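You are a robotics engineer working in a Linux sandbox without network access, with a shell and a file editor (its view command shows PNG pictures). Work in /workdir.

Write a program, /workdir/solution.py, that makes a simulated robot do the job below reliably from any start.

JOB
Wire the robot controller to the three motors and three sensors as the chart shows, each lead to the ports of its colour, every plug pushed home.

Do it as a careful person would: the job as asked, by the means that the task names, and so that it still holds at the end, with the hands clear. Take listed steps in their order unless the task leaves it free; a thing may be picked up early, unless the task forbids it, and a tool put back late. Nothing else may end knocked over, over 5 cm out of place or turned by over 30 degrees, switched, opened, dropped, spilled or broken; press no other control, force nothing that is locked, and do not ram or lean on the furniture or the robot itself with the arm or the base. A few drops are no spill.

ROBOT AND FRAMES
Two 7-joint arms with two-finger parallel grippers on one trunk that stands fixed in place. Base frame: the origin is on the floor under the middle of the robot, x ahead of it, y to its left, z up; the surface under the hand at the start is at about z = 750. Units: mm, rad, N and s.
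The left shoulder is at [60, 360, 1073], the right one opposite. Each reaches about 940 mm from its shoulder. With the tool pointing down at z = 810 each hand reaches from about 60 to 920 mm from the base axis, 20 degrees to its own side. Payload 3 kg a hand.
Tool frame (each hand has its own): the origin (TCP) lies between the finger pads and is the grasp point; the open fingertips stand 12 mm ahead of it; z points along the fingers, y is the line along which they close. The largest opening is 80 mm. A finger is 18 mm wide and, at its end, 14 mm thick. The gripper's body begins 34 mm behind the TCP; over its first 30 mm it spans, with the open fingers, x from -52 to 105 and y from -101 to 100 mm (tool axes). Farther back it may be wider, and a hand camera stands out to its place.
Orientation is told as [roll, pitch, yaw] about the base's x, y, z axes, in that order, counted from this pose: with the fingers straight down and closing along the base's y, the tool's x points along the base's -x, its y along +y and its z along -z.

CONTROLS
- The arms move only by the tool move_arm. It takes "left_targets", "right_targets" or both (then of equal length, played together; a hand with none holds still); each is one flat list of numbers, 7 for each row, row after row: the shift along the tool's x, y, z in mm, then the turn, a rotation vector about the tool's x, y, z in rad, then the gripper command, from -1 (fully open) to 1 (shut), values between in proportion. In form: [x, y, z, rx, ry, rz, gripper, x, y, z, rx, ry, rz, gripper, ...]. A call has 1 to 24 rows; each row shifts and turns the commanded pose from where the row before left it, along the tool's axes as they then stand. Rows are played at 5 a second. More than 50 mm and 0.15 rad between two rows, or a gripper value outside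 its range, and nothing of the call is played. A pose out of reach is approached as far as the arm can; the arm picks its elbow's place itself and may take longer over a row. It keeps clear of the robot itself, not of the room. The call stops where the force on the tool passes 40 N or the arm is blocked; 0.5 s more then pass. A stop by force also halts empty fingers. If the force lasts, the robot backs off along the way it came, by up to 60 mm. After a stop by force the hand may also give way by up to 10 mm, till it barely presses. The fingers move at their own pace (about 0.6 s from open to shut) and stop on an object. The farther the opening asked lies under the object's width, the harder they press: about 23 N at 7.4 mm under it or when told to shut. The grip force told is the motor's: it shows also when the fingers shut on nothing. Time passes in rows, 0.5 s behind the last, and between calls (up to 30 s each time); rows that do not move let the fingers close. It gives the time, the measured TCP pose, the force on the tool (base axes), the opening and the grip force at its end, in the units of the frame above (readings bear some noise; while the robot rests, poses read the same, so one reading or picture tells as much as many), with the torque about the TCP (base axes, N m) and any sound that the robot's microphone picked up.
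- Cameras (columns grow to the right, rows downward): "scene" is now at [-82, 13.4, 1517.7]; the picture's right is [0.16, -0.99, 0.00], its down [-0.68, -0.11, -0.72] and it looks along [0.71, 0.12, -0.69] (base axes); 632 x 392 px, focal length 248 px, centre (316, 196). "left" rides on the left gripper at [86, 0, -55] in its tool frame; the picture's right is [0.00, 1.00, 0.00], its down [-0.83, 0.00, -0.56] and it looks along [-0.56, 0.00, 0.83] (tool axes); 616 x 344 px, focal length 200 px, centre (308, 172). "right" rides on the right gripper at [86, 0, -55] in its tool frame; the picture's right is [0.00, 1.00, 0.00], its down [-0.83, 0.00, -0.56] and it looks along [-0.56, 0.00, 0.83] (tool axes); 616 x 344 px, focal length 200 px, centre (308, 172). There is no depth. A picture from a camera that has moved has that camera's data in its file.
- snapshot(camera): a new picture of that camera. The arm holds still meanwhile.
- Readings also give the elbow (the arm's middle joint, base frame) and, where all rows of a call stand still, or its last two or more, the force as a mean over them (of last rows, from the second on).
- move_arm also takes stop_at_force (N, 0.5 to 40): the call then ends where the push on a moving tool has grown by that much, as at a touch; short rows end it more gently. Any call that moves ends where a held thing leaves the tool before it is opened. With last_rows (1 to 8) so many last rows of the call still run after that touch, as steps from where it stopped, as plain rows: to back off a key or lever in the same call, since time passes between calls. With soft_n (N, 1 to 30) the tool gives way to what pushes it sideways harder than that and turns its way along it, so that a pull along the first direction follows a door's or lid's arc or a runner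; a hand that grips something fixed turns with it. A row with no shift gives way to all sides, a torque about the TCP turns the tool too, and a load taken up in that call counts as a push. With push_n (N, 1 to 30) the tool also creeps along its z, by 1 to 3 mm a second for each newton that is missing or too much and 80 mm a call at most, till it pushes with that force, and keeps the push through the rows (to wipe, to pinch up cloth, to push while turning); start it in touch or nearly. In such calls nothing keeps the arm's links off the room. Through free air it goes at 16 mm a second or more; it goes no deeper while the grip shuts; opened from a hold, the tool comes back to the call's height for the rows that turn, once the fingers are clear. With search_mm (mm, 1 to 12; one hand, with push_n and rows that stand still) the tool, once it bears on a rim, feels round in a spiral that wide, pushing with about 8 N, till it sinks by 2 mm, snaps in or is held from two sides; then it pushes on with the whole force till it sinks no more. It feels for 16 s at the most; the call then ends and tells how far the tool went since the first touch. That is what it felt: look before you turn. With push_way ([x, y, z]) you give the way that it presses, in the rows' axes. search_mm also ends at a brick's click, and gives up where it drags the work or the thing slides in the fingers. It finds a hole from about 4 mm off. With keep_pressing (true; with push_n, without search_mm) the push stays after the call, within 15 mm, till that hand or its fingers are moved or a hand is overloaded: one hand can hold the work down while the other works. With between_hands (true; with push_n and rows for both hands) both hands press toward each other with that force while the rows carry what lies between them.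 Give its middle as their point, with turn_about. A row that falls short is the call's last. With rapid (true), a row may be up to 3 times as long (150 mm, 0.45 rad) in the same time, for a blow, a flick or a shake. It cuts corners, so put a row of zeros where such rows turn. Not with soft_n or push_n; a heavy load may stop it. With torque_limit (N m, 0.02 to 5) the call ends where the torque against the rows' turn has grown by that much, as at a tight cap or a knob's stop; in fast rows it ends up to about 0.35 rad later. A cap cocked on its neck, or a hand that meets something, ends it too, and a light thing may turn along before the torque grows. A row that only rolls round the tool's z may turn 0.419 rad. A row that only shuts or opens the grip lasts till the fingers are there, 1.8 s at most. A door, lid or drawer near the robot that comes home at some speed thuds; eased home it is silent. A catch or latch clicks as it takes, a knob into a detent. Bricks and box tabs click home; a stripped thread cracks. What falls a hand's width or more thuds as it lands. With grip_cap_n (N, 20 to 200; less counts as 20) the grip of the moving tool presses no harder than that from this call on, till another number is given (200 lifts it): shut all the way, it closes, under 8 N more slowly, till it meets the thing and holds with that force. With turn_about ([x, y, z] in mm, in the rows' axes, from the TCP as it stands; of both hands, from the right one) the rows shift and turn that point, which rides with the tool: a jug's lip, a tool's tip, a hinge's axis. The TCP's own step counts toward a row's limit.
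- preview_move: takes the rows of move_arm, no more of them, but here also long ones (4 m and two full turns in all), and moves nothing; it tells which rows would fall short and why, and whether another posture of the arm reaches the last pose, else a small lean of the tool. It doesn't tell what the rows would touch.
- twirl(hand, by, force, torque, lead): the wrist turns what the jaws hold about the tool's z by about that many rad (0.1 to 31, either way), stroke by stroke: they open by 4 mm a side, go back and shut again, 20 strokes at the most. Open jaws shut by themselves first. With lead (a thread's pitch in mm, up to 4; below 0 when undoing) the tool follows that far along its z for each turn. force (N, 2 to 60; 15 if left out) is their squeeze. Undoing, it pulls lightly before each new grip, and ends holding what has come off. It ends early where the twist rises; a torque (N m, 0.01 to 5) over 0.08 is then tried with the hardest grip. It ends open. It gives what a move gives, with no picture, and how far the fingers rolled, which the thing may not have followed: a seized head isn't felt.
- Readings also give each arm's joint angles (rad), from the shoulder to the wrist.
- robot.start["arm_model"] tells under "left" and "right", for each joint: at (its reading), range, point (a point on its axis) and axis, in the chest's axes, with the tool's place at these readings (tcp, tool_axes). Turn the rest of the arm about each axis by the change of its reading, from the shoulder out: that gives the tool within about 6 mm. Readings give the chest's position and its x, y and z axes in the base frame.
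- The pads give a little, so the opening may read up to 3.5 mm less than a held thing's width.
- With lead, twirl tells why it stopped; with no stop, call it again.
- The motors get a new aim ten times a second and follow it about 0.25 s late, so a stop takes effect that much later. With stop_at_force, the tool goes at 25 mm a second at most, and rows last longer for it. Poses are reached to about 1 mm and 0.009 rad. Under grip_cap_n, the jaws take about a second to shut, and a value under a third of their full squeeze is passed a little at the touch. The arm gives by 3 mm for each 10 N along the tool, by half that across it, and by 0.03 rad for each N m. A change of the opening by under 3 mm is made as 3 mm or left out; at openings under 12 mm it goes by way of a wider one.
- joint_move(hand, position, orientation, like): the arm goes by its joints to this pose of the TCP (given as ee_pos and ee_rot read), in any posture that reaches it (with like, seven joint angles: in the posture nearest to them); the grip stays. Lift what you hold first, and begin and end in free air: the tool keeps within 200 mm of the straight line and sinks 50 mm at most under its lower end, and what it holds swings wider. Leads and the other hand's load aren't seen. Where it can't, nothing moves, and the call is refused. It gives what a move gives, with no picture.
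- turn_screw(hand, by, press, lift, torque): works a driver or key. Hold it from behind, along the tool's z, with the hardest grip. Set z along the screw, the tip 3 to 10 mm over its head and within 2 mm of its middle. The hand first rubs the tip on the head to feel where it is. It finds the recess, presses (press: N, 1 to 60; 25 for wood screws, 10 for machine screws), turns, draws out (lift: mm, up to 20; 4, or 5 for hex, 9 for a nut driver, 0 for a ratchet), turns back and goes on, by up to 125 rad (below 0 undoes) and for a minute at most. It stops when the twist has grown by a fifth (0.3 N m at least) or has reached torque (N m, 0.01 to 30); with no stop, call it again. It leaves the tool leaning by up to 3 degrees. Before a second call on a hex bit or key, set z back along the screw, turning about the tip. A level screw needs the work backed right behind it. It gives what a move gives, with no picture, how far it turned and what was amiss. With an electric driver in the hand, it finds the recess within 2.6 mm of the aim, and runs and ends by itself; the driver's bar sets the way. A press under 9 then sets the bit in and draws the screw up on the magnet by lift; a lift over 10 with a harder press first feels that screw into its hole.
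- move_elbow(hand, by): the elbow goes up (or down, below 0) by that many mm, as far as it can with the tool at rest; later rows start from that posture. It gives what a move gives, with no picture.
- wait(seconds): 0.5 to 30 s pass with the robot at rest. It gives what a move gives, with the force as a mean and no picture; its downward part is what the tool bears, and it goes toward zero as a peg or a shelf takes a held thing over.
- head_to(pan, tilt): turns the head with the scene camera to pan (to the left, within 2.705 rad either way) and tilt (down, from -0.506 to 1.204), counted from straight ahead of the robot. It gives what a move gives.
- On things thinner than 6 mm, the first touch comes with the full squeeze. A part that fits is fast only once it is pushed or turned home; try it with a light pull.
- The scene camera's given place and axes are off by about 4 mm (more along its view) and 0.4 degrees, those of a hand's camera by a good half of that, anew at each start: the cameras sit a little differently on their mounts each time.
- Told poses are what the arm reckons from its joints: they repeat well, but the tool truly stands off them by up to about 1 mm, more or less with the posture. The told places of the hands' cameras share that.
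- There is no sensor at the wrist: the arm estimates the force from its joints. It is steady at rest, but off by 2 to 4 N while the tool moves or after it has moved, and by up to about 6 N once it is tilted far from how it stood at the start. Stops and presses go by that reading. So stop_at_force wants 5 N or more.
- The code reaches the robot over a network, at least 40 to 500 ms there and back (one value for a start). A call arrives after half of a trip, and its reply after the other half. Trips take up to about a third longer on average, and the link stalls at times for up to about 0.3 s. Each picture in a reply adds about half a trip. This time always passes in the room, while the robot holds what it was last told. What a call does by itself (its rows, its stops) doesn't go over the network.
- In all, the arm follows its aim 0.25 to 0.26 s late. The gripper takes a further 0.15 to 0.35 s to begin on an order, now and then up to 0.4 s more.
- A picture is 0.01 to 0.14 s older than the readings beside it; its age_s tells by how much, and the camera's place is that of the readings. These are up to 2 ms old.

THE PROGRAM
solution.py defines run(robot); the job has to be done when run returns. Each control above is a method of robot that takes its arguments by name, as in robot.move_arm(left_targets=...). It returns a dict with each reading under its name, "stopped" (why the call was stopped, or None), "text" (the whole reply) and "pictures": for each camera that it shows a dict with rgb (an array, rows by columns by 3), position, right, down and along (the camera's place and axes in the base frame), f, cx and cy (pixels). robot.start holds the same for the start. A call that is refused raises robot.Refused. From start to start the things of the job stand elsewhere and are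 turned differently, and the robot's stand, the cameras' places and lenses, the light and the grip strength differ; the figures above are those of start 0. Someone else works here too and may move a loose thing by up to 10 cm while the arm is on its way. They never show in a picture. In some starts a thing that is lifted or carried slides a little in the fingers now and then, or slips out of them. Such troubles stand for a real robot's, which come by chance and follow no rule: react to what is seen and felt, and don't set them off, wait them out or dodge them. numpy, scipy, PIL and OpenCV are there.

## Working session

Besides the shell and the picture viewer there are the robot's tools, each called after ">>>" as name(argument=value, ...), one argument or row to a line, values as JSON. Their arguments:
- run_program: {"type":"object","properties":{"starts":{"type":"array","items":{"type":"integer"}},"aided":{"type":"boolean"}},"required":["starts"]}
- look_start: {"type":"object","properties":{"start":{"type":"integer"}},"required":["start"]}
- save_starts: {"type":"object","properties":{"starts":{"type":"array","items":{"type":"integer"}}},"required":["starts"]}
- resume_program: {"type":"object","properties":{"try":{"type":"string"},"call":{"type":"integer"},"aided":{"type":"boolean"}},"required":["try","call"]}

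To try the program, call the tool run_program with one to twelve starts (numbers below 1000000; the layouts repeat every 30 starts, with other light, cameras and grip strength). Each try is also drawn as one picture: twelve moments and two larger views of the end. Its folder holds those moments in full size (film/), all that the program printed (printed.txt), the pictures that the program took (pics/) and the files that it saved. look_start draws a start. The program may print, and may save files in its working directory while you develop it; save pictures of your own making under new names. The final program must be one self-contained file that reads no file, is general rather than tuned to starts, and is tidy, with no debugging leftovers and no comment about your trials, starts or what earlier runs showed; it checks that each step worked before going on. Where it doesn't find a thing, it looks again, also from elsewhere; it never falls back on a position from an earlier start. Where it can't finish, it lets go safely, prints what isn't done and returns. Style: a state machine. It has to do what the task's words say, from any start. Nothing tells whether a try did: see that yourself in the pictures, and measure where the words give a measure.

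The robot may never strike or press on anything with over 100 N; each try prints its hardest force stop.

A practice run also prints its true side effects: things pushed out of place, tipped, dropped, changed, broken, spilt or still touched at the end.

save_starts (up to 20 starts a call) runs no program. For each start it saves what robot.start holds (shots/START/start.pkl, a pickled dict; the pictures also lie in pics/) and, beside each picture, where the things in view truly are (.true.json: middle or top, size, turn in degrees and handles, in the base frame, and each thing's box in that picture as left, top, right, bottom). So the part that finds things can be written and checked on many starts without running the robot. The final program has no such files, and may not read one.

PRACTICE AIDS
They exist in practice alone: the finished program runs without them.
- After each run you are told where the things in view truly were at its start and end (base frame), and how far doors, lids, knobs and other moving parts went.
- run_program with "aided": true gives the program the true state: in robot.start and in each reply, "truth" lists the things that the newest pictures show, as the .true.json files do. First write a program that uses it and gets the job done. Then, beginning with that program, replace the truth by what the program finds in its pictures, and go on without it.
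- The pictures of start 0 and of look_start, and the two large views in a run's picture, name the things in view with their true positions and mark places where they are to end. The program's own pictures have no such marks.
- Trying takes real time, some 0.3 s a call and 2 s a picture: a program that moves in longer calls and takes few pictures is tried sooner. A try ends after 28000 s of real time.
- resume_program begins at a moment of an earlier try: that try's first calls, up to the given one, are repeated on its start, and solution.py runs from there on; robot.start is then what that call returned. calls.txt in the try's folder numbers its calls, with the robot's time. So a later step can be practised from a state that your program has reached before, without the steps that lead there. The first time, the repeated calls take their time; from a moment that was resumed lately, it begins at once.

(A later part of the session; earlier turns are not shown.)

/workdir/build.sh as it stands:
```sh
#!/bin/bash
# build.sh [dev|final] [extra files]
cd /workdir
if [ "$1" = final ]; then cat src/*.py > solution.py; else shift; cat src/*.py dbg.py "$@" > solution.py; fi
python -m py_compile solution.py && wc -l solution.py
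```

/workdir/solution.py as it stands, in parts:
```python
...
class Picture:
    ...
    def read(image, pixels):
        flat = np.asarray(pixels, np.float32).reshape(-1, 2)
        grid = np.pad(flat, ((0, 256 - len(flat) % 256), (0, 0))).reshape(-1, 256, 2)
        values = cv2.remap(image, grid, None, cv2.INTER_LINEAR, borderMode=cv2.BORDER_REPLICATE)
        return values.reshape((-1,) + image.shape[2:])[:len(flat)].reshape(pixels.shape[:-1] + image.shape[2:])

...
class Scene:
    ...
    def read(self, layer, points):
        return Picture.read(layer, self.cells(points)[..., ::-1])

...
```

```bash
cd /workdir && cat src/g_job.py
```

```text
# ---------------------------------------------------------------- the job

class State(Enum):
    CALIBRATE = auto()
    FIND_RIG = auto()
    SURVEY = auto()
    CHOOSE = auto()
    APPROACH = auto()
    GRASP = auto()
    MOVE_ASIDE = auto()
    CARRY = auto()
    INSERT = auto()
    PRESS = auto()
    RELEASE = auto()
    PUT_BACK = auto()
    LET_GO = auto()
    INSPECT = auto()
    FINISH = auto()
    DONE = auto()


HOVER = 55.0
TRAVEL_Z = BENCH_Z + 130
STATION_PITCH = 80.0
ALL_COLUMNS = range(-6, 7)
MOST_ROUNDS = 60
MOST_SEARCHES = 3
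MOST_PRESSES = 4
AFTER_REFUSAL = {State.CALIBRATE: State.FIND_RIG, State.FIND_RIG: State.FINISH, State.GRASP: State.LET_GO,
                 State.MOVE_ASIDE: State.LET_GO, State.CARRY: State.PUT_BACK, State.INSERT: State.PUT_BACK,
                 State.PUT_BACK: State.LET_GO, State.PRESS: State.RELEASE, State.FINISH: State.DONE}


class Wiring:
    """The state machine: each state is a method that returns the next state."""

    def __init__(self, robot):
        self.robot = robot
        self.arms = [Arm(robot, "left"), Arm(robot, "right")]
        self.ports = []
        self.earlier = []
        self.rounds = self.searches = 0
        self.columns = set(ALL_COLUMNS)
        self.scene = self.planner = self.plan = self.port = self.held = None

    def run(self):
        state = State.CALIBRATE
        while state is not State.DONE:
            try:
                state = getattr(self, state.name.lower())()
            except self.robot.Refused as refusal:
                print(f"A call was refused: {refusal}")
                state = AFTER_REFUSAL.get(state, State.SURVEY)

    # ---- helpers

    def all_filled(self):
        return all(port.filled for port in self.ports)

    def popped(self):
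        """Whether a plug was heard to pop out of its port since this was last asked."""
        return sum(arm.take_pops() for arm in self.arms) > 0

    def use(self, arm):
        """Make this the working arm, with the other out of its way."""
        for other in self.arms:
            if other is not arm:
                other.park()
        self.arm = arm
        return arm

    def arm_for(self, pose):
        """The working arm if it gets there with ease, else the better placed one."""
        if self.arm.margin(pose) > 15 and self.arm.sign * pose[1, 3] > -150:
            return self.arm
        return max(self.arms, key=lambda arm: arm.margin(pose))

    def look_from(self, pose, arm=None):
        arm = self.use(arm or self.arm_for(pose))
        arm.move(arm.above(TRAVEL_Z), pose, opening=WIDE)
        return arm.look()

    def station(self, column):
        """A place to look at the bench from; the columns count to the left from the rig's middle."""
        away, lean = ((215, -8), (125, 4), (260, 8), (160, -14), (110, 12))[column % 2 + self.searches]
        x, y, _ = np.mean([port.pose[:3, 3] for port in self.ports], axis=0) + [-away, STATION_PITCH * column, 0]
        return hand_pose([x, y, BENCH_Z + 175], 0, np.radians(lean))

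    def columns_over(self, poses):
        """The columns from which all that lies between these poses is well seen."""
        places = [(pose - self.station(0))[1, 3] / STATION_PITCH for pose in poses]
        return set(range(int(np.floor(min(places) - 0.6)), int(np.ceil(max(places) + 0.6)) + 1)) if places else set()

    def take_stock(self, pictures):
        """Read from the pictures which ports hold plugs and where the other plugs lie."""
        for port in self.ports:
            if min(abs(picture.place[1] - port.pose[1, 3]) for picture in pictures) < 50:
                port.check(pictures, 2.3)
        self.scene = Scene(pictures, self.ports)
        self.columns |= self.columns_over([plug.pose for plug in self.scene.loose])
        if sum(plug.score > 0.3 for plug in self.scene.plugs) < len(self.ports):
            self.columns |= set(range(-8, 9))

    def planners(self):
        """One for each loose plug, paired with a free port of its kind and colour so that the lead's ends don't cross.

        A plug that lies on top of its fellow, or may hide it, gets the farther port, which is wired first.
        """
        planners = []
        for lead in product(KINDS, COLOURS):
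            ports = [port for port in self.ports if (port.kind, port.colour) == lead and not port.filled]
            plugs = [plug for plug in self.scene.loose if plug[:2] == lead][:len(ports)]
            if plugs:
                ports.sort(key=lambda port: -distance(port.pose, plugs[0].pose))
                x, y, _ = sum(plug.pose[:3, 0] for plug in plugs)
                toward = np.sign((ports[0].pose - ports[-1].pose)[1, 3]) * direction(np.arctan2(y, x + 0.5) + np.pi / 2)
                plugs.sort(key=lambda plug: -plug.pose[:3, 3] @ (toward + [0, 0, 1.5]))
            planners += [Planner(self.scene, plug, port, self.ports, self.arms, self.earlier) for plug, port in zip(plugs, ports)]
        return planners

    def hover(self, arm, pose, opening):
        """Bring the arm over a pose; True if it got there."""
        over = shifted(pose, [0, 0, HOVER])
        for _ in range(2):
            self.use(arm).move(arm.above(TRAVEL_Z), shifted(pose, [0, 0, max(HOVER, TRAVEL_Z - pose[2, 3])]), over, opening=opening)
            if distance(arm.pose, over) < 4:
                return True
            arm.park()
        return False

    def land(self, pose, opening):
        """Bring the open fingers down to the pose; True if nothing kept them from it."""
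        arm = self.arm
        arm.move(shifted(pose, [0, 0, HOVER - 5]), opening=opening, step=20)
        if arm.move(shifted(pose, [0, 0, 22]), step=5, touch=8):
            arm.move(pose, step=2, touch=8)
        return distance(arm.pose, pose) < 6

    def find_again(self, spread, reaches):
        """The planned plug's resting pose, from a fresh picture; None if it is not there."""
        plug = self.plan.plug
        seen = fit_plug(plug.kind, plug.colour, plug.pose, [self.arm.look()], spread, reaches)
        before = resting(plug)
        now = frame([*seen.pose[:2, 3], before[2, 3]], euler(0, angles(before)[1], angles(seen.pose)[2]))
        return now if seen.score > min(0.25, plug.score / 2) else None

    def push(self, pose, force):
        """Push slowly toward a pose up to that force; True if the plug snapped home."""
        self.arm.move(pose, step=max(1.0, distance(self.arm.pose, pose) / 23.9), touch=force)
        if "snap" in self.arm.heard:
            self.port.filled = self.port.home = True
        return self.port.home

    def sight(self):
        """Look at the held plug and its port; gives the port's pose as this arm sees it, or None."""
        arm, port = self.arm, self.port
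        picture = arm.look()
        plug = fit_plug(port.kind, port.colour, picture.tool @ self.held, [picture], [4, 0.5, 3, 0.02, 0.1, 0.01], (7, 6, 5, 4, 3, 2, 2))
        label = fit(label_shape(port.colour), port.pose, [picture], [2, 3, 2, 1e-4, 1e-4, 1e-4], (7, 5, 3, 2))
        if plug.score < 0.3 or label.support < 0.4:
            return None
        self.held = invert(picture.tool) @ plug.pose
        return arm.pose @ invert(picture.tool) @ label.pose

    def aim(self, rise):
        """Line the plug up just before its port; gives the pose to push along, or None."""
        for _ in range(4):
            target = self.sight()
            if target is None:
                return None
            target = shifted(target, [0, 0, rise])
            if rig_clearance(self.port.seat() @ invert(self.held), self.arm.opening, self.ports, False) < 0:
                return None
            ready = target @ frame([-NOSE - 4, 0, 0])
            error = untwist(invert(ready) @ self.arm.pose @ self.held)
            if abs(error[0]) < 3 and np.hypot(*error[1:3]) < 0.8 and np.linalg.norm(error[3:]) < 0.025:
                return target
            self.arm.move(ready @ invert(self.held), step=4, touch=10)
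        return target if np.linalg.norm(error[:3]) < 2.5 else None

    # ---- states

    def calibrate(self):
        for arm in self.arms:
            found = find_mount(Picture(self.robot.start["pictures"][arm.side], MOUNT, arm.opening))
            if found.support < 0.7:
                picture = self.look_from(hand_pose([540, 250 * arm.sign, BENCH_Z + 190]), arm)
                found = max(found, find_mount(picture), key=lambda result: result.support)
            arm.mount = found.pose
        return State.FIND_RIG

    def find_rig(self):
        pictures = []
        for x, ys in ((570, (330, 90)), (610, (210, -20, 450)), (520, (270, 30))):
            for arm, y in product(self.arms[::-1], ys):
                pictures.append(self.look_from(hand_pose([x, y * arm.sign, BENCH_Z + 190], 0, np.radians(25)), arm))
            self.ports = find_ports(pictures) or []
            if self.ports:
                return State.SURVEY
        return State.FINISH

    def survey(self):
        """Look over the part of the bench where work is left, and farther if a plug is not there or pops out."""
        self.rounds += 1
        if self.rounds > MOST_ROUNDS:
            return State.FINISH
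        for arm in self.arms:
            arm.unwind()
        if self.searches:
            self.columns |= set(ALL_COLUMNS)
        pictures = {}
        while self.columns - pictures.keys() and not self.all_filled():
            column = min(self.columns - pictures.keys(), key=lambda column: -self.arm.sign * column)
            pictures[column] = self.look_from(self.station(column))
            if self.popped():
                pictures = {}
                self.columns |= set(ALL_COLUMNS)
            elif self.columns <= pictures.keys():
                self.take_stock(list(pictures.values()))
        return State.INSPECT if self.all_filled() else State.CHOOSE

    def choose(self):
        """Pick the next plug to press home, to move aside or to wire."""
        for port in self.ports:
            if port.filled and not port.home and port.presses < MOST_PRESSES:
                self.port = port
                return State.PRESS
        if self.all_filled():
            return State.FINISH
        options = []
        for rank, planner in agenda(self.planners()):
            plan = planner.best() if all(rank < option[0] for option in options) else None
            if plan:
                options.append((rank + plan.cost, plan, planner))
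        if not options:
            self.searches += 1
            return State.SURVEY if self.searches <= MOST_SEARCHES else State.FINISH
        _, self.plan, self.planner = min(options, key=lambda option: option[0])
        self.port, self.searches = self.plan.port, 0
        self.earlier.append(self.plan)
        self.columns = self.columns_over([plug.pose for plug in self.scene.loose] + [port.pose for port in self.ports if not port.home]
                                         + [self.plan.goal] * (self.plan.goal is not None))
        return State.APPROACH

    def approach(self):
        """Go over the plug, see that it is still there, and correct the plan by what is seen."""
        plan = self.plan
        if not self.hover(plan.arm, plan.way[-1], WIDTH[plan.plug.kind] + 22):
            return State.SURVEY
        if distance(plan.way[-1], plan.plug.pose) < 45:
            before, now = resting(plan.plug), self.find_again([2, 3, 1, 0.1, 0.05, 0.1], (7, 5, 4, 3, 2))
            if now is None or distance(now, before) > 8:
                return State.SURVEY
            way = [shifted(pose, (now - before)[:3, 3]) for pose in plan.way[:-1]] + [now @ invert(before) @ plan.way[-1]]
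            self.plan = plan._replace(way=way, plug=plan.plug._replace(pose=now @ invert(before) @ plan.plug.pose))
        return State.GRASP

    def grasp(self):
        """Shut the fingers on the plug. Where they catch only its nose or boot, that will do to move it aside."""
        arm, plan = self.arm, self.plan
        width, pose, grip = WIDTH[plan.plug.kind], resting(plan.plug), plan.way[-1]
        if not self.land(plan.way[0], plan.opening):
            return State.LET_GO
        if len(plan.way) > 1:
            arm.grip(max(plan.opening, width + 8))
            arm.move(*plan.way[1:], step=3, touch=10)
            now = self.find_again([8, 2, 2, 0.1, 0.1, 0.1], (12, 9, 7, 5, 4, 3, 2)) if plan.goal is None else None
            if now is not None:
                pose, grip = now, shifted(grip, (now - pose)[:3, 3])
                if rig_clearance(grip, arm.opening, self.ports) > 1:
                    arm.move(grip, step=3, touch=10)
        arm.grip(SHUT)
        if plan.goal is not None:
            return State.MOVE_ASIDE if arm.opening > 1.5 else State.LET_GO
        if 5 < arm.opening < width - 2:
            self.plan = plan._replace(goal=self.planner.motion(plan.plug.pose[:3, 3], 0)[1] @ plan.way[-1])
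            return State.MOVE_ASIDE if self.planner.clear(width + 8, self.plan.goal) else State.LET_GO
        self.held = invert(arm.pose) @ gripped(pose, arm.pose)
        return State.CARRY if -2 < arm.opening - width < 0.8 and distance(arm.pose, grip) < 6 else State.LET_GO

    def move_aside(self):
        """Lay a plug that can't be wired as it lies in a better place."""
        arm, plan = self.arm, self.plan
        start = arm.pose
        if not arm.move(shifted(start, [0, 0, 10]), shifted(plan.goal, [0, 0, 10]), step=4, touch=7):
            arm.move(shifted(arm.pose, (start - arm.pose)[:3, 3] * [0.15, 0.15, 0]), step=4)
        arm.move(shifted(arm.pose, [0, 0, (start - arm.pose)[2, 3] + 1]), step=3, touch=8)
        return State.LET_GO

    def carry(self):
        """Draw the plug out from under what lies on it, then go sideways, which opens the lead's bend, then to the port."""
        arm = self.arm
        entry = self.port.seat(28) @ invert(self.held)
        over = shifted(entry, [0, 0, 28])
        back = shifted(arm.pose, self.plan.retreat + [0, 0, 4])
        low = shifted(back, [min(0.0, (entry - back)[0, 3] - 25), 0, 0])
        high = shifted(low, [0, 0, (over - low)[2, 3]])
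        abreast = shifted(over, [0.7 * (low - over)[0, 3], 0, 0])
        arrived = arm.move(shifted(arm.pose, [0, 0, 4]), back, low, high, abreast, over, entry, step=20, touch=14)
        return State.INSERT if arrived else State.PUT_BACK

    def insert(self):
        arm = self.arm
        for rise in (0.0, 1.2, -1.2):
            target = self.aim(rise)
            if target is None:
                break
            for force in (20, 30):
                if self.push(target @ frame([-HOME + 10, 0, 0]) @ invert(self.held), force):
                    return State.RELEASE
                if apply(invert(target) @ arm.pose @ self.held, [NOSE, 0, 0])[0] < 5 or arm.opening < 5:
                    break
            arm.move(target @ frame([-NOSE - 8, 0, 0]) @ invert(self.held), step=4)
        return State.PUT_BACK

    def press(self):
        """Push on the shoulders of a plug that is in its port but may not be home."""
        port = self.port
        port.presses += 1
        for lean in np.radians([5, 13, 20]):
            behind = hand_pose([BODY[port.kind][0] - 23, 0, 8], 0, lean)
            arm = self.arm_for(port.seat(-20) @ behind)
            if arm.margin(port.seat(-20) @ behind) > 6:
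                break
        if not self.hover(arm, port.seat() @ behind, 22):
            return State.SURVEY
        label = fit(label_shape(port.colour), port.pose, [arm.look()], [2, 3, 2, 1e-4, 1e-4, 1e-4], (7, 5, 3, 2))
        start = (label.pose if label.support > 0.4 else port.pose) @ frame([-HOME, 0, 0]) @ behind
        if self.land(start, 20):
            arm.grip(10)
            if not self.push(shifted(start, 32 * port.pose[:3, 0]), 30):
                port.home = bool(arm.stopped) and distance(arm.pose, start) > 9
        return State.RELEASE

    def release(self):
        arm, way = self.arm, self.port.pose[:3, 0]
        for _ in range(3):
            push = -arm.force @ way
            if push < 4:
                break
            arm.move(shifted(arm.pose, -way * push / 4))
        arm.grip(max(arm.opening + 3.5, 16))
        arm.move(shifted(arm.pose, [0, 0, 22]), shifted(arm.pose, -20 * way + [0, 0, 60]), step=8)
        return State.SURVEY

    def put_back(self):
        """Lay the plug down where it was taken, if it is still in the hand."""
        arm, grip = self.arm, self.plan.way[-1]
        if arm.opening > 5:
            height = max(arm.pose[2, 3], PORT_Z + 35)
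            out = shifted(arm.pose, [min(0.0, (self.port.seat(30) - arm.pose)[0, 3]), 0, 0])
            spot = shifted(grip, [min(0.0, (self.port.seat(60) - grip)[0, 3]), 0, 0])
            arm.move(out, *(shifted(pose, [0, 0, height - pose[2, 3]]) for pose in (out, spot)), step=20, touch=14)
            arm.move(shifted(arm.pose, [0, 0, (spot - arm.pose)[2, 3] + 1]), step=3, touch=8)
        return State.LET_GO

    def let_go(self):
        """Open and rise, giving way toward the rig so that no wired lead stays taut round the fingers."""
        arm = self.arm
        arm.grip(max(WIDTH[self.port.kind] + 8, arm.opening))
        for touch in (6, 6, 9, 14):
            low = arm.above(BENCH_Z + 32)
            slack = shifted(low, [np.clip(rig_clearance(low, arm.opening, self.ports) - 6, 0, 30), 0, 12])
            if arm.move(low, slack, shifted(slack, [0, 0, max(TRAVEL_Z - slack[2, 3], 0)]), step=5, touch=touch):
                break
        return State.SURVEY

    def inspect(self):
        """With all ports filled, look at each from close by: a tug on its lead can ease a plug out without a sound."""
        self.popped()
        ports = sorted(self.ports, key=lambda port: -self.arm.sign * port.pose[1, 3])
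        pictures = [self.look_from(hand_pose([port.pose[0, 3] - 30, port.pose[1, 3], TRAVEL_Z], 0, np.radians(15))) for port in ports]
        for port in ports:
            port.check(pictures, 0.0)
        self.columns = set(ALL_COLUMNS)
        return State.CHOOSE if self.all_filled() and not self.popped() else State.SURVEY

    def finish(self):
        if not self.ports:
            print("Not done: the controller, motors and sensors were not found.")
        for port in self.ports:
            if not port.home:
                print(f"Not done: the {port} is not pushed home.")
        for arm in self.arms:
            arm.park()
        return State.DONE


def run(robot):
    Wiring(robot).run()
```

```bash
cd /workdir && ls runs/029_start132 runs/029_start132/film | head -40; grep -A6 "passed its limit" runs/029_start12[49]/log.txt | cut -c1-330; python -m pyflakes --version; awk 'length>130' src/*.py | wc -l; awk 'length>120' src/*.py | wc -l
```

```text
runs/029_start132:
calls.txt
film
film.png
log.txt
p000.pkl
p001.pkl
p002.pkl
p003.pkl
p004.pkl
p005.pkl
p006.pkl
p007.pkl
p008.pkl
p009.pkl
p010.pkl
p011.pkl
p012.pkl
p013.pkl
p014.pkl
p015.pkl
p016.pkl
p017.pkl
p018.pkl
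p019.pkl
p020.pkl
p021.pkl
p022.pkl
p023.pkl
p024.pkl
p025.pkl
p026.pkl
p027.pkl
p028.pkl
p029.pkl
p030.pkl
p031.pkl
p032.pkl
p033.pkl
p034.pkl
runs/029_start124/log.txt:     r 18r 10 -> (627.8,-90.6,763.1|r0 p-3 y-4) F [-0.7 -0.5  2.7] w 23.2 t 984.3 q [ 0.5  0.7 -0.1  0.1  0.5]  stopped in row 11 (right hand): the force on the tool passed its limit at 4 
runs/029_start124/log.txt-     pic 161
runs/029_start124/log.txt-     fit red sensor (653.4,-92.2,758.3|r1 p2 y-6) score 0.77 moved [ 0.1 -0.2  0.1]
runs/029_start124/log.txt-     r 8r 10 -> (650.6,-90.8,765.8|r0 p-18 y-5) F [-0.6  0.1  0.6] w 23.2 t 987.5 q [ 0.7  0.7 -0.2 -0.   0.6]   
runs/029_start124/log.txt-     r 2r  -> (650.7,-90.9,765.7|r0 p-18 y-5) F [-0.5  0.3  0.6] w 14.0 t 989.1 q [ 0.7  0.7 -0.3 -0.   0.6]   
runs/029_start124/log.txt-CARRY call 444 t 989.1 
runs/029_start124/log.txt-     r 23r 14 -> (748.4,-259.0,802.9|r-0 p-18 y0) F [-1.1  0.   1.4] w 14.0 t 1005.0 q [ 0.2  0.7 -0.1 -0.   0.2]   
--
runs/029_start129/log.txt:     l 22r 10 -> (492.7,17.9,763.7|r-0 p-3 y-3) F [-1.1 -0.3 -0.6] w 25.8 t 676.4 q [ 0.5  0.6  0.1 -0.3  0.8]  stopped in row 3 (left hand): the force on the tool passed its limit at 40  
runs/029_start129/log.txt-     l 2r  -> (492.7,17.8,763.7|r-0 p-3 y-3) F [-1.  -0.2 -0.4] w 3.4 t 678.1 q [ 0.5  0.6  0.1 -0.3  0.8]   
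runs/029_start129/log.txt-MOVE_ASIDE call 340 t 678.1 
runs/029_start129/log.txt-     l 33r 7 -> (548.9,122.3,775.5|r0 p-3 y34) F [ 0.4 -0.7 -0.7] w 3.4 t 686.2 q [ 0.5  0.5 -0.  -0.1  1.2]   
runs/029_start129/log.txt-     l 4r 8 -> (548.9,121.7,765.3|r0 p-3 y34) F [-0.8  0.4  0.5] w 3.4 t 687.7 q [ 0.5  0.6 -0.  -0.1  1.2]   
runs/029_start129/log.txt-LET_GO call 343 t 687.7 
runs/029_start129/log.txt-     l 2r  -> (548.8,121.8,765.3|r0 p-3 y34) F [-0.9  0.5  0.5] w 26.2 t 689.2 q [ 0.5  0.6 -0.  -0.1  1.2]   
22
50
python3.13: No module named pyflakes
```

View /workdir/runs/029_start132/film.png

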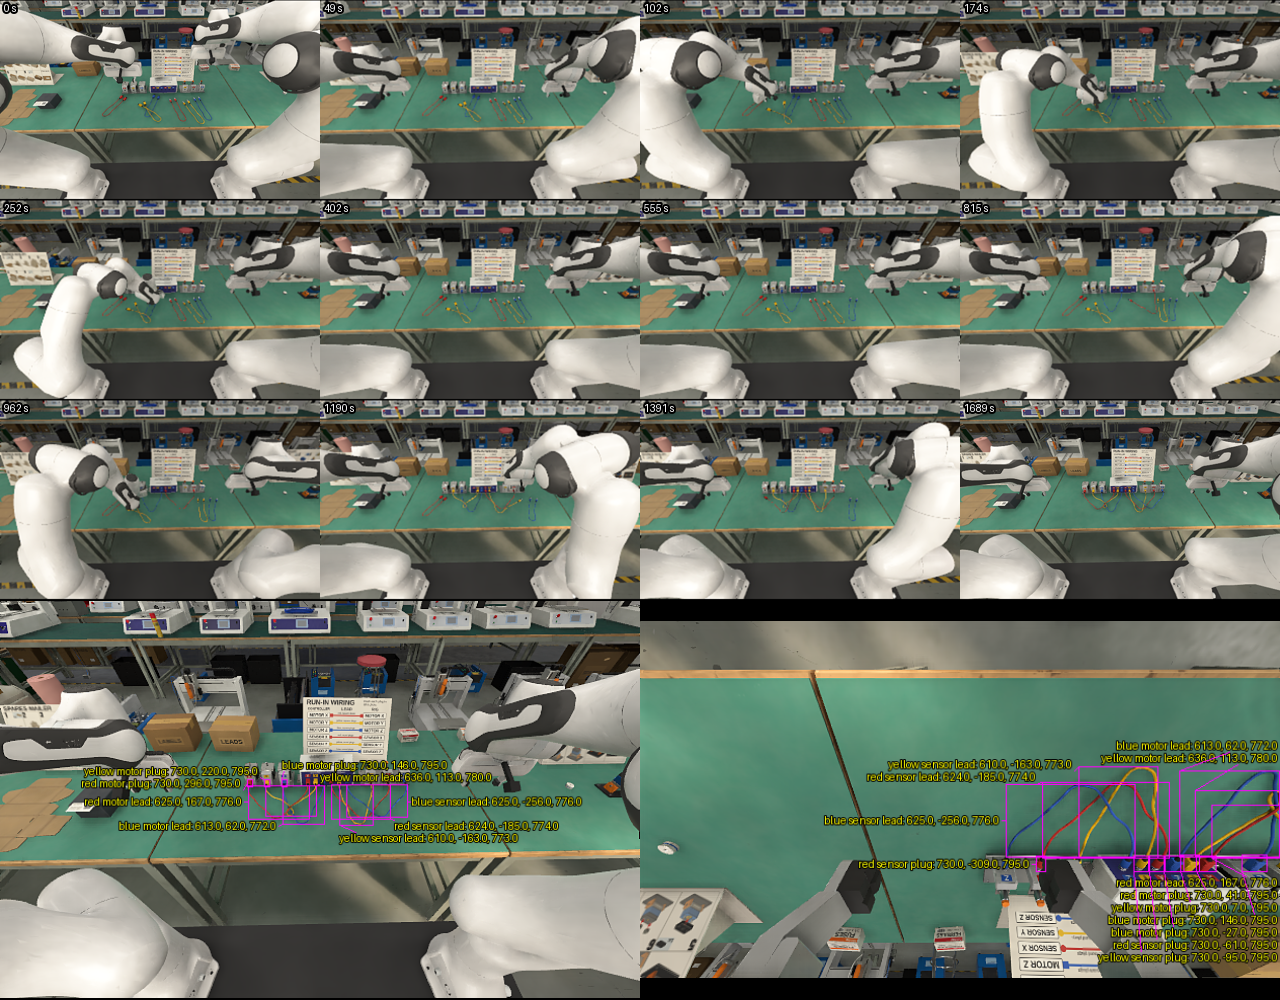

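```bash
cd /workdir && ls runs/029_start132/film; tail -12 runs/029_start132/printed.txt | cut -c1-600; cat pv.py; ls runs/029_start132/*.pkl | tail -2; grep -n "INSPECT" -A60 runs/029_start132/log.txt | grep -E "pic|INSPECT" | tail -30
```

```text
00_0s.png
01_49s.png
02_102s.png
03_174s.png
04_252s.png
05_402s.png
06_555s.png
07_815s.png
08_962s.png
09_1190s.png
10_1391s.png
11_1689s.png
0:C:ymD~> 1:C:ymC> 2:bmD+ 3:bmC+ 4:C:bsD> 5:C:bsC> 6:C:ysD> 7:C:ysC> 8:rsD+ 9:rsC+ 10:ymC+ 11:ymD+ 12:ysC+ 13:ysD+ 14:rmC+ 15:rmD+ 16:bsC+ 17:bsD+ [ymC1.3] 18:PRESS:ymC rel [] fin
import sys
from dev import *
# pv.py run:start:n,n,n ... [-s scale] [-c cols]
a=sys.argv[1:]; sc=1.25; cols=2
if '-s' in a: i=a.index('-s'); sc=float(a[i+1]); del a[i:i+2]
if '-c' in a: i=a.index('-c'); cols=int(a[i+1]); del a[i:i+2]
ims=[];lab=[]
for x in a:
    r,s,ns=x.split(':')
    for n in ns.split(','):
        n=int(n)
        if n<0: n+=len(glob.glob(rundir(r,s)+'/p[0-9]*.pkl'))
        ims.append(pic(r,s,n).raw[::-1,::-1]); lab.append(f'{s}:{n}')
mont(ims,cols,'v/a.png',sc,lab)
runs/029_start132/p307.pkl
runs/029_start132/rounds.pkl
1105:INSPECT call 745 t 1598.2 
1107-     pic 283
1109-     pic 284
1111-     pic 285
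1113-     pic 286
1115-     pic 287
1117-     pic 288
1119-     pic 289
1121-     pic 290
1123-     pic 291
1125-     pic 292
1128-     pic 293
1130-     pic 294
1135-     pic 295
1146:INSPECT call 780 t 1653.0 
1148-     pic 296
1150-     pic 297
1152-     pic 298
1154-     pic 299
1156-     pic 300
1158-     pic 301
1160-     pic 302
1162-     pic 303
1164-     pic 304
1167-     pic 305
1169-     pic 306
1171-     pic 307
```

```bash
cd /workdir && python pv.py 029:132:297,298,299,300 -s 1.5 -c 2
```

```text
(no output)
```

View /workdir/v/a.png

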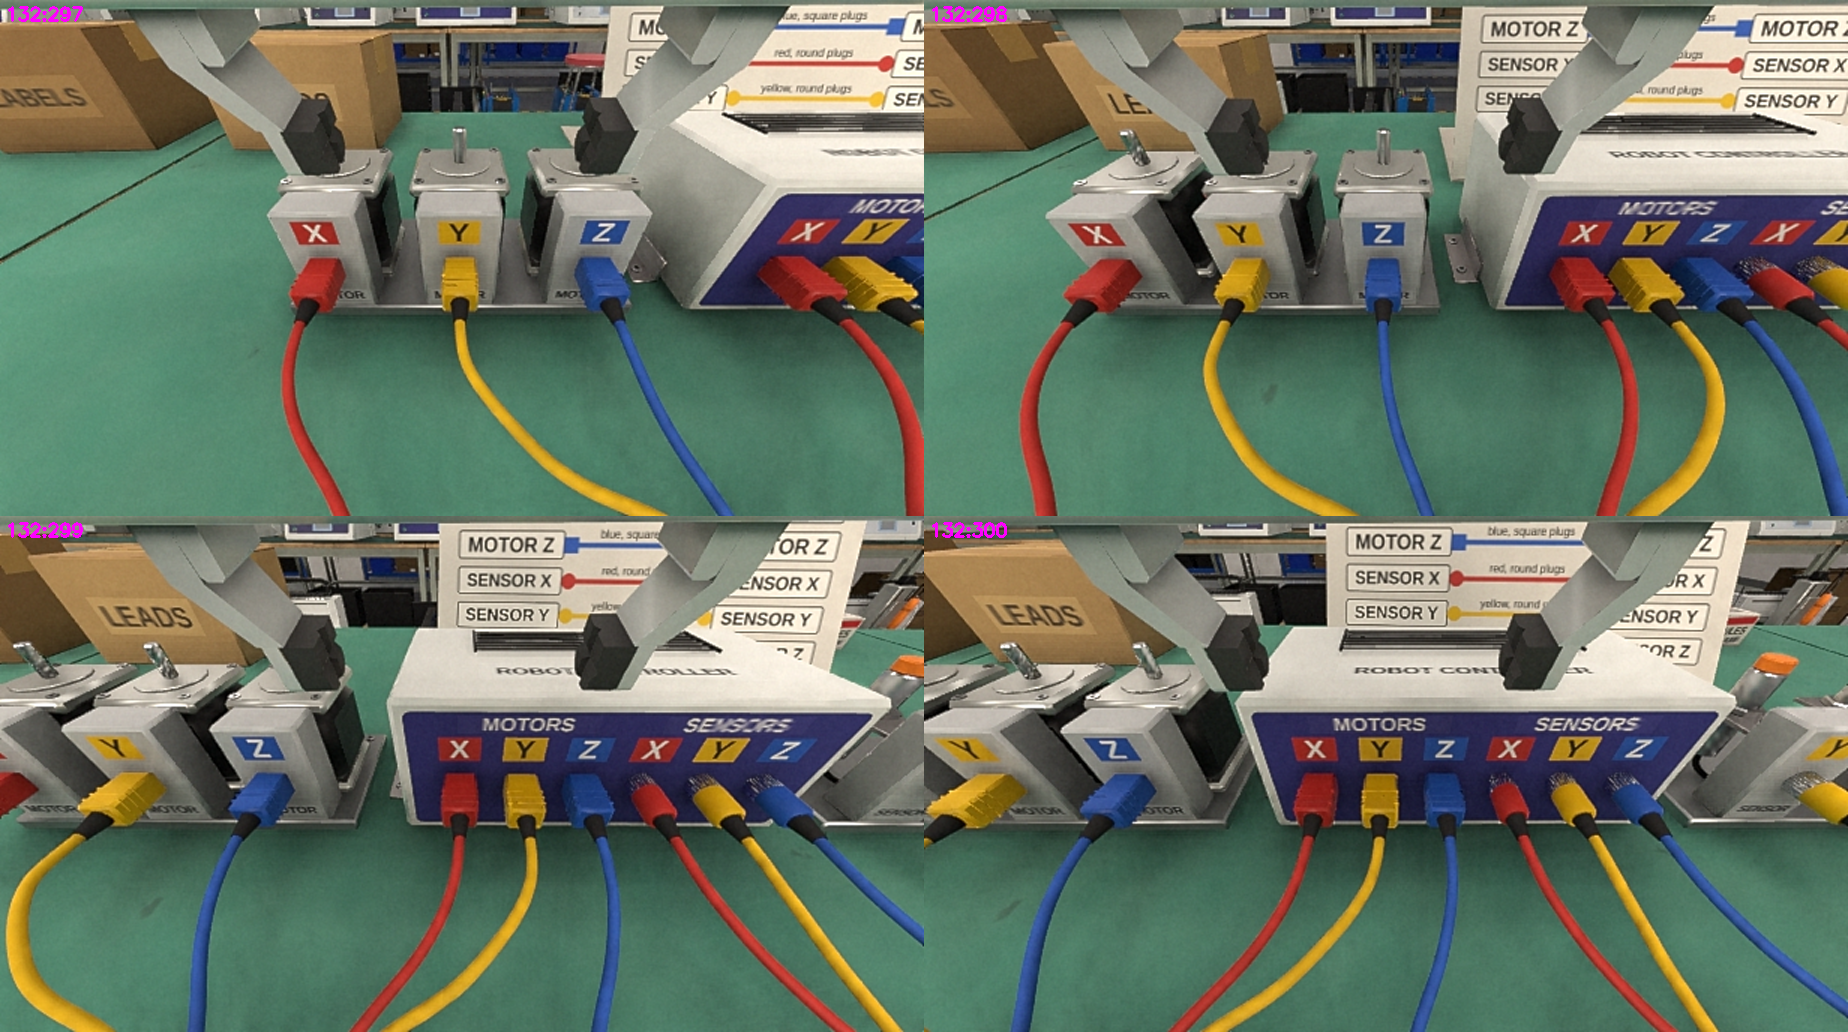

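```bash
cd /workdir && ./build.sh final && cp solution.py old/final_before_tidy.py && awk 'length>120 {print FNR": "$0}' solution.py; python -m black --version; python - <<'E'
import ast,re
src=open('solution.py').read()
t=ast.parse(src)
names=[]
for n in ast.walk(t):
    if isinstance(n,(ast.FunctionDef,ast.ClassDef)): names.append(n.name)
for n in t.body:
    if isinstance(n,ast.Assign):
        for x in ast.walk(n.targets[0]):
            if isinstance(x,ast.Name): names.append(x.id)
    if isinstance(n,(ast.Import,ast.ImportFrom)):
        names+= [a.asname or a.name for a in n.names]
for n in ast.walk(t):
    if isinstance(n,ast.Attribute) and isinstance(n.ctx,ast.Store): names.append(n.attr)
for n in sorted(set(names)):
    if len(re.findall(r'\b'+re.escape(n)+r'\b',src))<2: print('once:',n)
E
```

```text
1484 solution.py
334:         body = squared((back, 14.6, 11.6, 0.6), (back + 1.7, 18, 15, 1.6), (front - 0.8, 18, 15, 1.6), (front, 16.4, 13.4, 1.1))
341:     """How well lying plugs at these poses agree with the picture, judged on a few points. Other leads may cover some."""
390:     grid = np.stack(np.meshgrid(np.arange(near, far, 2.0), np.arange(right, left, 2.0), [PLUG_Z], indexing="ij"), -1)[:, :, 0]
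457:             poses = np.array([frame(place, plug.pose[:3, :3]) for place in sight_line(picture, plug.pose[:3, 3], range(0, 42, 3))])
555:         near = {colour: [spot for spot in spots[colour] if abs(spot[1][0] - x - slope * spot[1][1]) < 14] for colour in COLOURS}
574:     return [Port(kinds[index // 6], colour, pose, 3 <= index < 9) for index, (colour, pose) in enumerate(zip(colours, poses))]
580:     plug = max((fit_plug(port.kind, port.colour, port.seat(short), views, [3, 2, 1, 0.01, 0.05, 0.05]) for short in (0, 6)),
585:     return -HOME - apply(invert(label.pose), plug.pose[:3, 3])[0] + OUTLINE_BIAS[port.colour] + OUTLINE_BIAS[port.kind] + PANEL * port.on_controller
644:         cells = np.stack(np.meshgrid(*(np.arange(low, high, CELL) for low, high in window), [0.0], indexing="ij"), -1)[:, :, 0]
645:         pictures = [(picture, *cable_tints(picture, self.plugs, panel)) for picture in sorted(pictures, key=lambda picture: picture.place[0])]
745:             targets = [float(value) for row in rows[first:first + 24] for value in (*row, 1 - min(self.asked, WIDE) / 40)]
758:             count = int(max(1, np.ceil(np.linalg.norm(shift) / step), np.ceil(np.linalg.norm(turn) / min(0.12, 0.015 * step))))
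788:                 self.read(self.robot.joint_move(hand=self.side, position=self.pose[:3, 3].tolist(), orientation=[0.0] * 3, like=UPRIGHT))
835:     """Where plugs come to rest whose other ends are wired at a seat: the stiff lead pushes them on till they are out from before it."""
885:         ahead, self.track, behind = (np.transpose([np.interp(self.backs + k, lengths, axis) for axis in line.T]) for k in (-12, 0, 12))
895:         """Have the plug swung about the lead's bend till it is that far outward, neither at the rig's foot nor near the bench's edge."""
902:         """How much is in the fingers' way at these points, between two heights: about 1 for a cable across one finger."""
904:         ahead, aside, _ = box(np.arange(-9 - margin, 12.1 + margin, 1.5), np.linspace(-side, side, int(side / 0.75)), [0]).T[..., None]
905:         spots = points[:, None] + ahead * direction(yaws)[..., None, :] + aside * direction(yaws + np.pi / 2)[..., None, :]
914:         return np.array([self.crowding(self.track + side * direction(self.yaws + np.pi / 2), self.yaws, opening, self.tops)
915:                          + beneath + 0.1 + 0.003 * abs(side) if side else self.crowding(self.track, self.yaws, opening, floor)
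928:         """How often the fingers have landed (end 0) or shut (end -1) at these points of the bench or the lead, for a move or not."""
956:         costs = np.array([np.where(length > 0, 2.5 * self.landings(opening, FLOOR) + slide, 2.5 * self.landings(opening, floor))
957:                           + np.interp(opening - thickness, (4.9, 5, 12, 30), (99, 0.14, 0, 0.1)) for opening in openings])
960:         above = self.scene.read(self.heights, self.track[:, None] + np.outer((-6, 0, 6), direction(self.yaw + np.pi / 2))).max(axis=1) > 7
969:                 riding = self.backs[above & (self.backs > -NOSE - 6) & (self.backs < (0 if step else self.backs[start] + 10))]
971:                 cost = costs.flat[choice] + 0.004 * retreat + 0.3 * (tilt > FLAT) + skew + 0.6 * self.repeats(self.track[index], -1, moving)
979:         for index, high in product(np.flatnonzero((self.backs >= 3) & (self.backs <= 9)), range(1 + (self.plug.kind == "motor"))):
987:                     if self.clear(self.width + 5 + 20 * skew, grip) and rig_clearance(pushed, self.width, self.ports, False) > 3:
988:                         options += [(self.strain(arm, grip, shifted(pushed, [6, 0, 0])) + abs(lean - 0.31), yaw, lean, arm) for arm in self.arms]
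994:                 yield Plan(cost + found[0] + 0.02 * (self.backs[index] - 3) + 0.3 * high, self.plug, self.port, arm, *found[1:], None)
1001:         shifts = np.vstack([far * direction(np.linspace(0, 2 * np.pi, 24, endpoint=False)) for far in range(30, 196, 15)])
1009:             costs = 2.5 * ramp(self.side * aside, 30, -10) + 4 * ramp(np.hypot(ahead, aside), 260, 380) + 0.6 * ramp(np.abs(yaws), 1.0, 1.6)
1017:         costs += 4.5 * ramp(seat[0] - rests[:, 0], 115, 15) * (self.aim is None) + 3 * ramp(-ahead, 180, 260) + 0.002 * np.linalg.norm(shifts, axis=1)
1018:         costs += sum(self.crowding(rests, self.yaw + turns, self.width + 12, FLOOR, margin=margin) / 4 for margin in (0, 6, 14))
1025:         """The best (cost, motion) for fingers that hold the lead at a point, with that much cable between them and the plug.
1031:         pulls = shifts + Rotation.from_rotvec(np.outer(turns, [0, 0, 1])).apply(offset) - offset - 0.3 * slack * direction(self.yaw + turns)
1049:                     options += [(self.strain(arm, grip, motion @ grip) + abs(skew) / 2 + lean * slack / 30, yaw, lean, arm) for arm in self.arms]
1053:                 yield Plan(1.5 + 0.7 * trouble + cost + found[0], self.plug, self.port, arm, *found[1:], motion @ found[2][-1])
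1066:     """Give aims farther outward to the plugs of later leads that would come to lie under or in the first lead's loop."""
1085:             clear_loop(first, [end for ends in leads[1:] for end in ends if end.wing == first.wing and not end.mate.filled])
1089:         costs = [6 * ramp(other.side * (other.place[1] - end.port.pose[1, 3]), 140, 40) for end, other in zip(ends, ends[::-1])]
1090:         ranks += [(3 * len(clearing) + 6 * index + 4 + cost - min(costs), end) for cost, end in zip(costs, ends) if end.aim is None]
1212:             planners += [Planner(self.scene, plug, port, self.ports, self.arms, self.earlier) for plug, port in zip(plugs, ports)]
1219:             self.use(arm).move(arm.above(TRAVEL_Z), shifted(pose, [0, 0, max(HOVER, TRAVEL_Z - pose[2, 3])]), over, opening=opening)
1252:         plug = fit_plug(port.kind, port.colour, picture.tool @ self.held, [picture], [4, 0.5, 3, 0.02, 0.1, 0.01], (7, 6, 5, 4, 3, 2, 2))
1335:         self.columns = self.columns_over([plug.pose for plug in self.scene.loose] + [port.pose for port in self.ports if not port.home]
1348:             way = [shifted(pose, (now - before)[:3, 3]) for pose in plan.way[:-1]] + [now @ invert(before) @ plan.way[-1]]
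1385:         """Draw the plug out from under what lies on it, then go sideways, which opens the lead's bend, then to the port."""
1466:         pictures = [self.look_from(hand_pose([port.pose[0, 3] - 30, port.pose[1, 3], TRAVEL_Z], 0, np.radians(15))) for port in ports]
once: __str__
once: calibrate
once: carry
once: choose
once: find_rig
once: finish
once: grasp
once: insert
once: inspect
once: let_go
once: move_aside
once: put_back
once: release
once: survey
python3.13: No module named black
```

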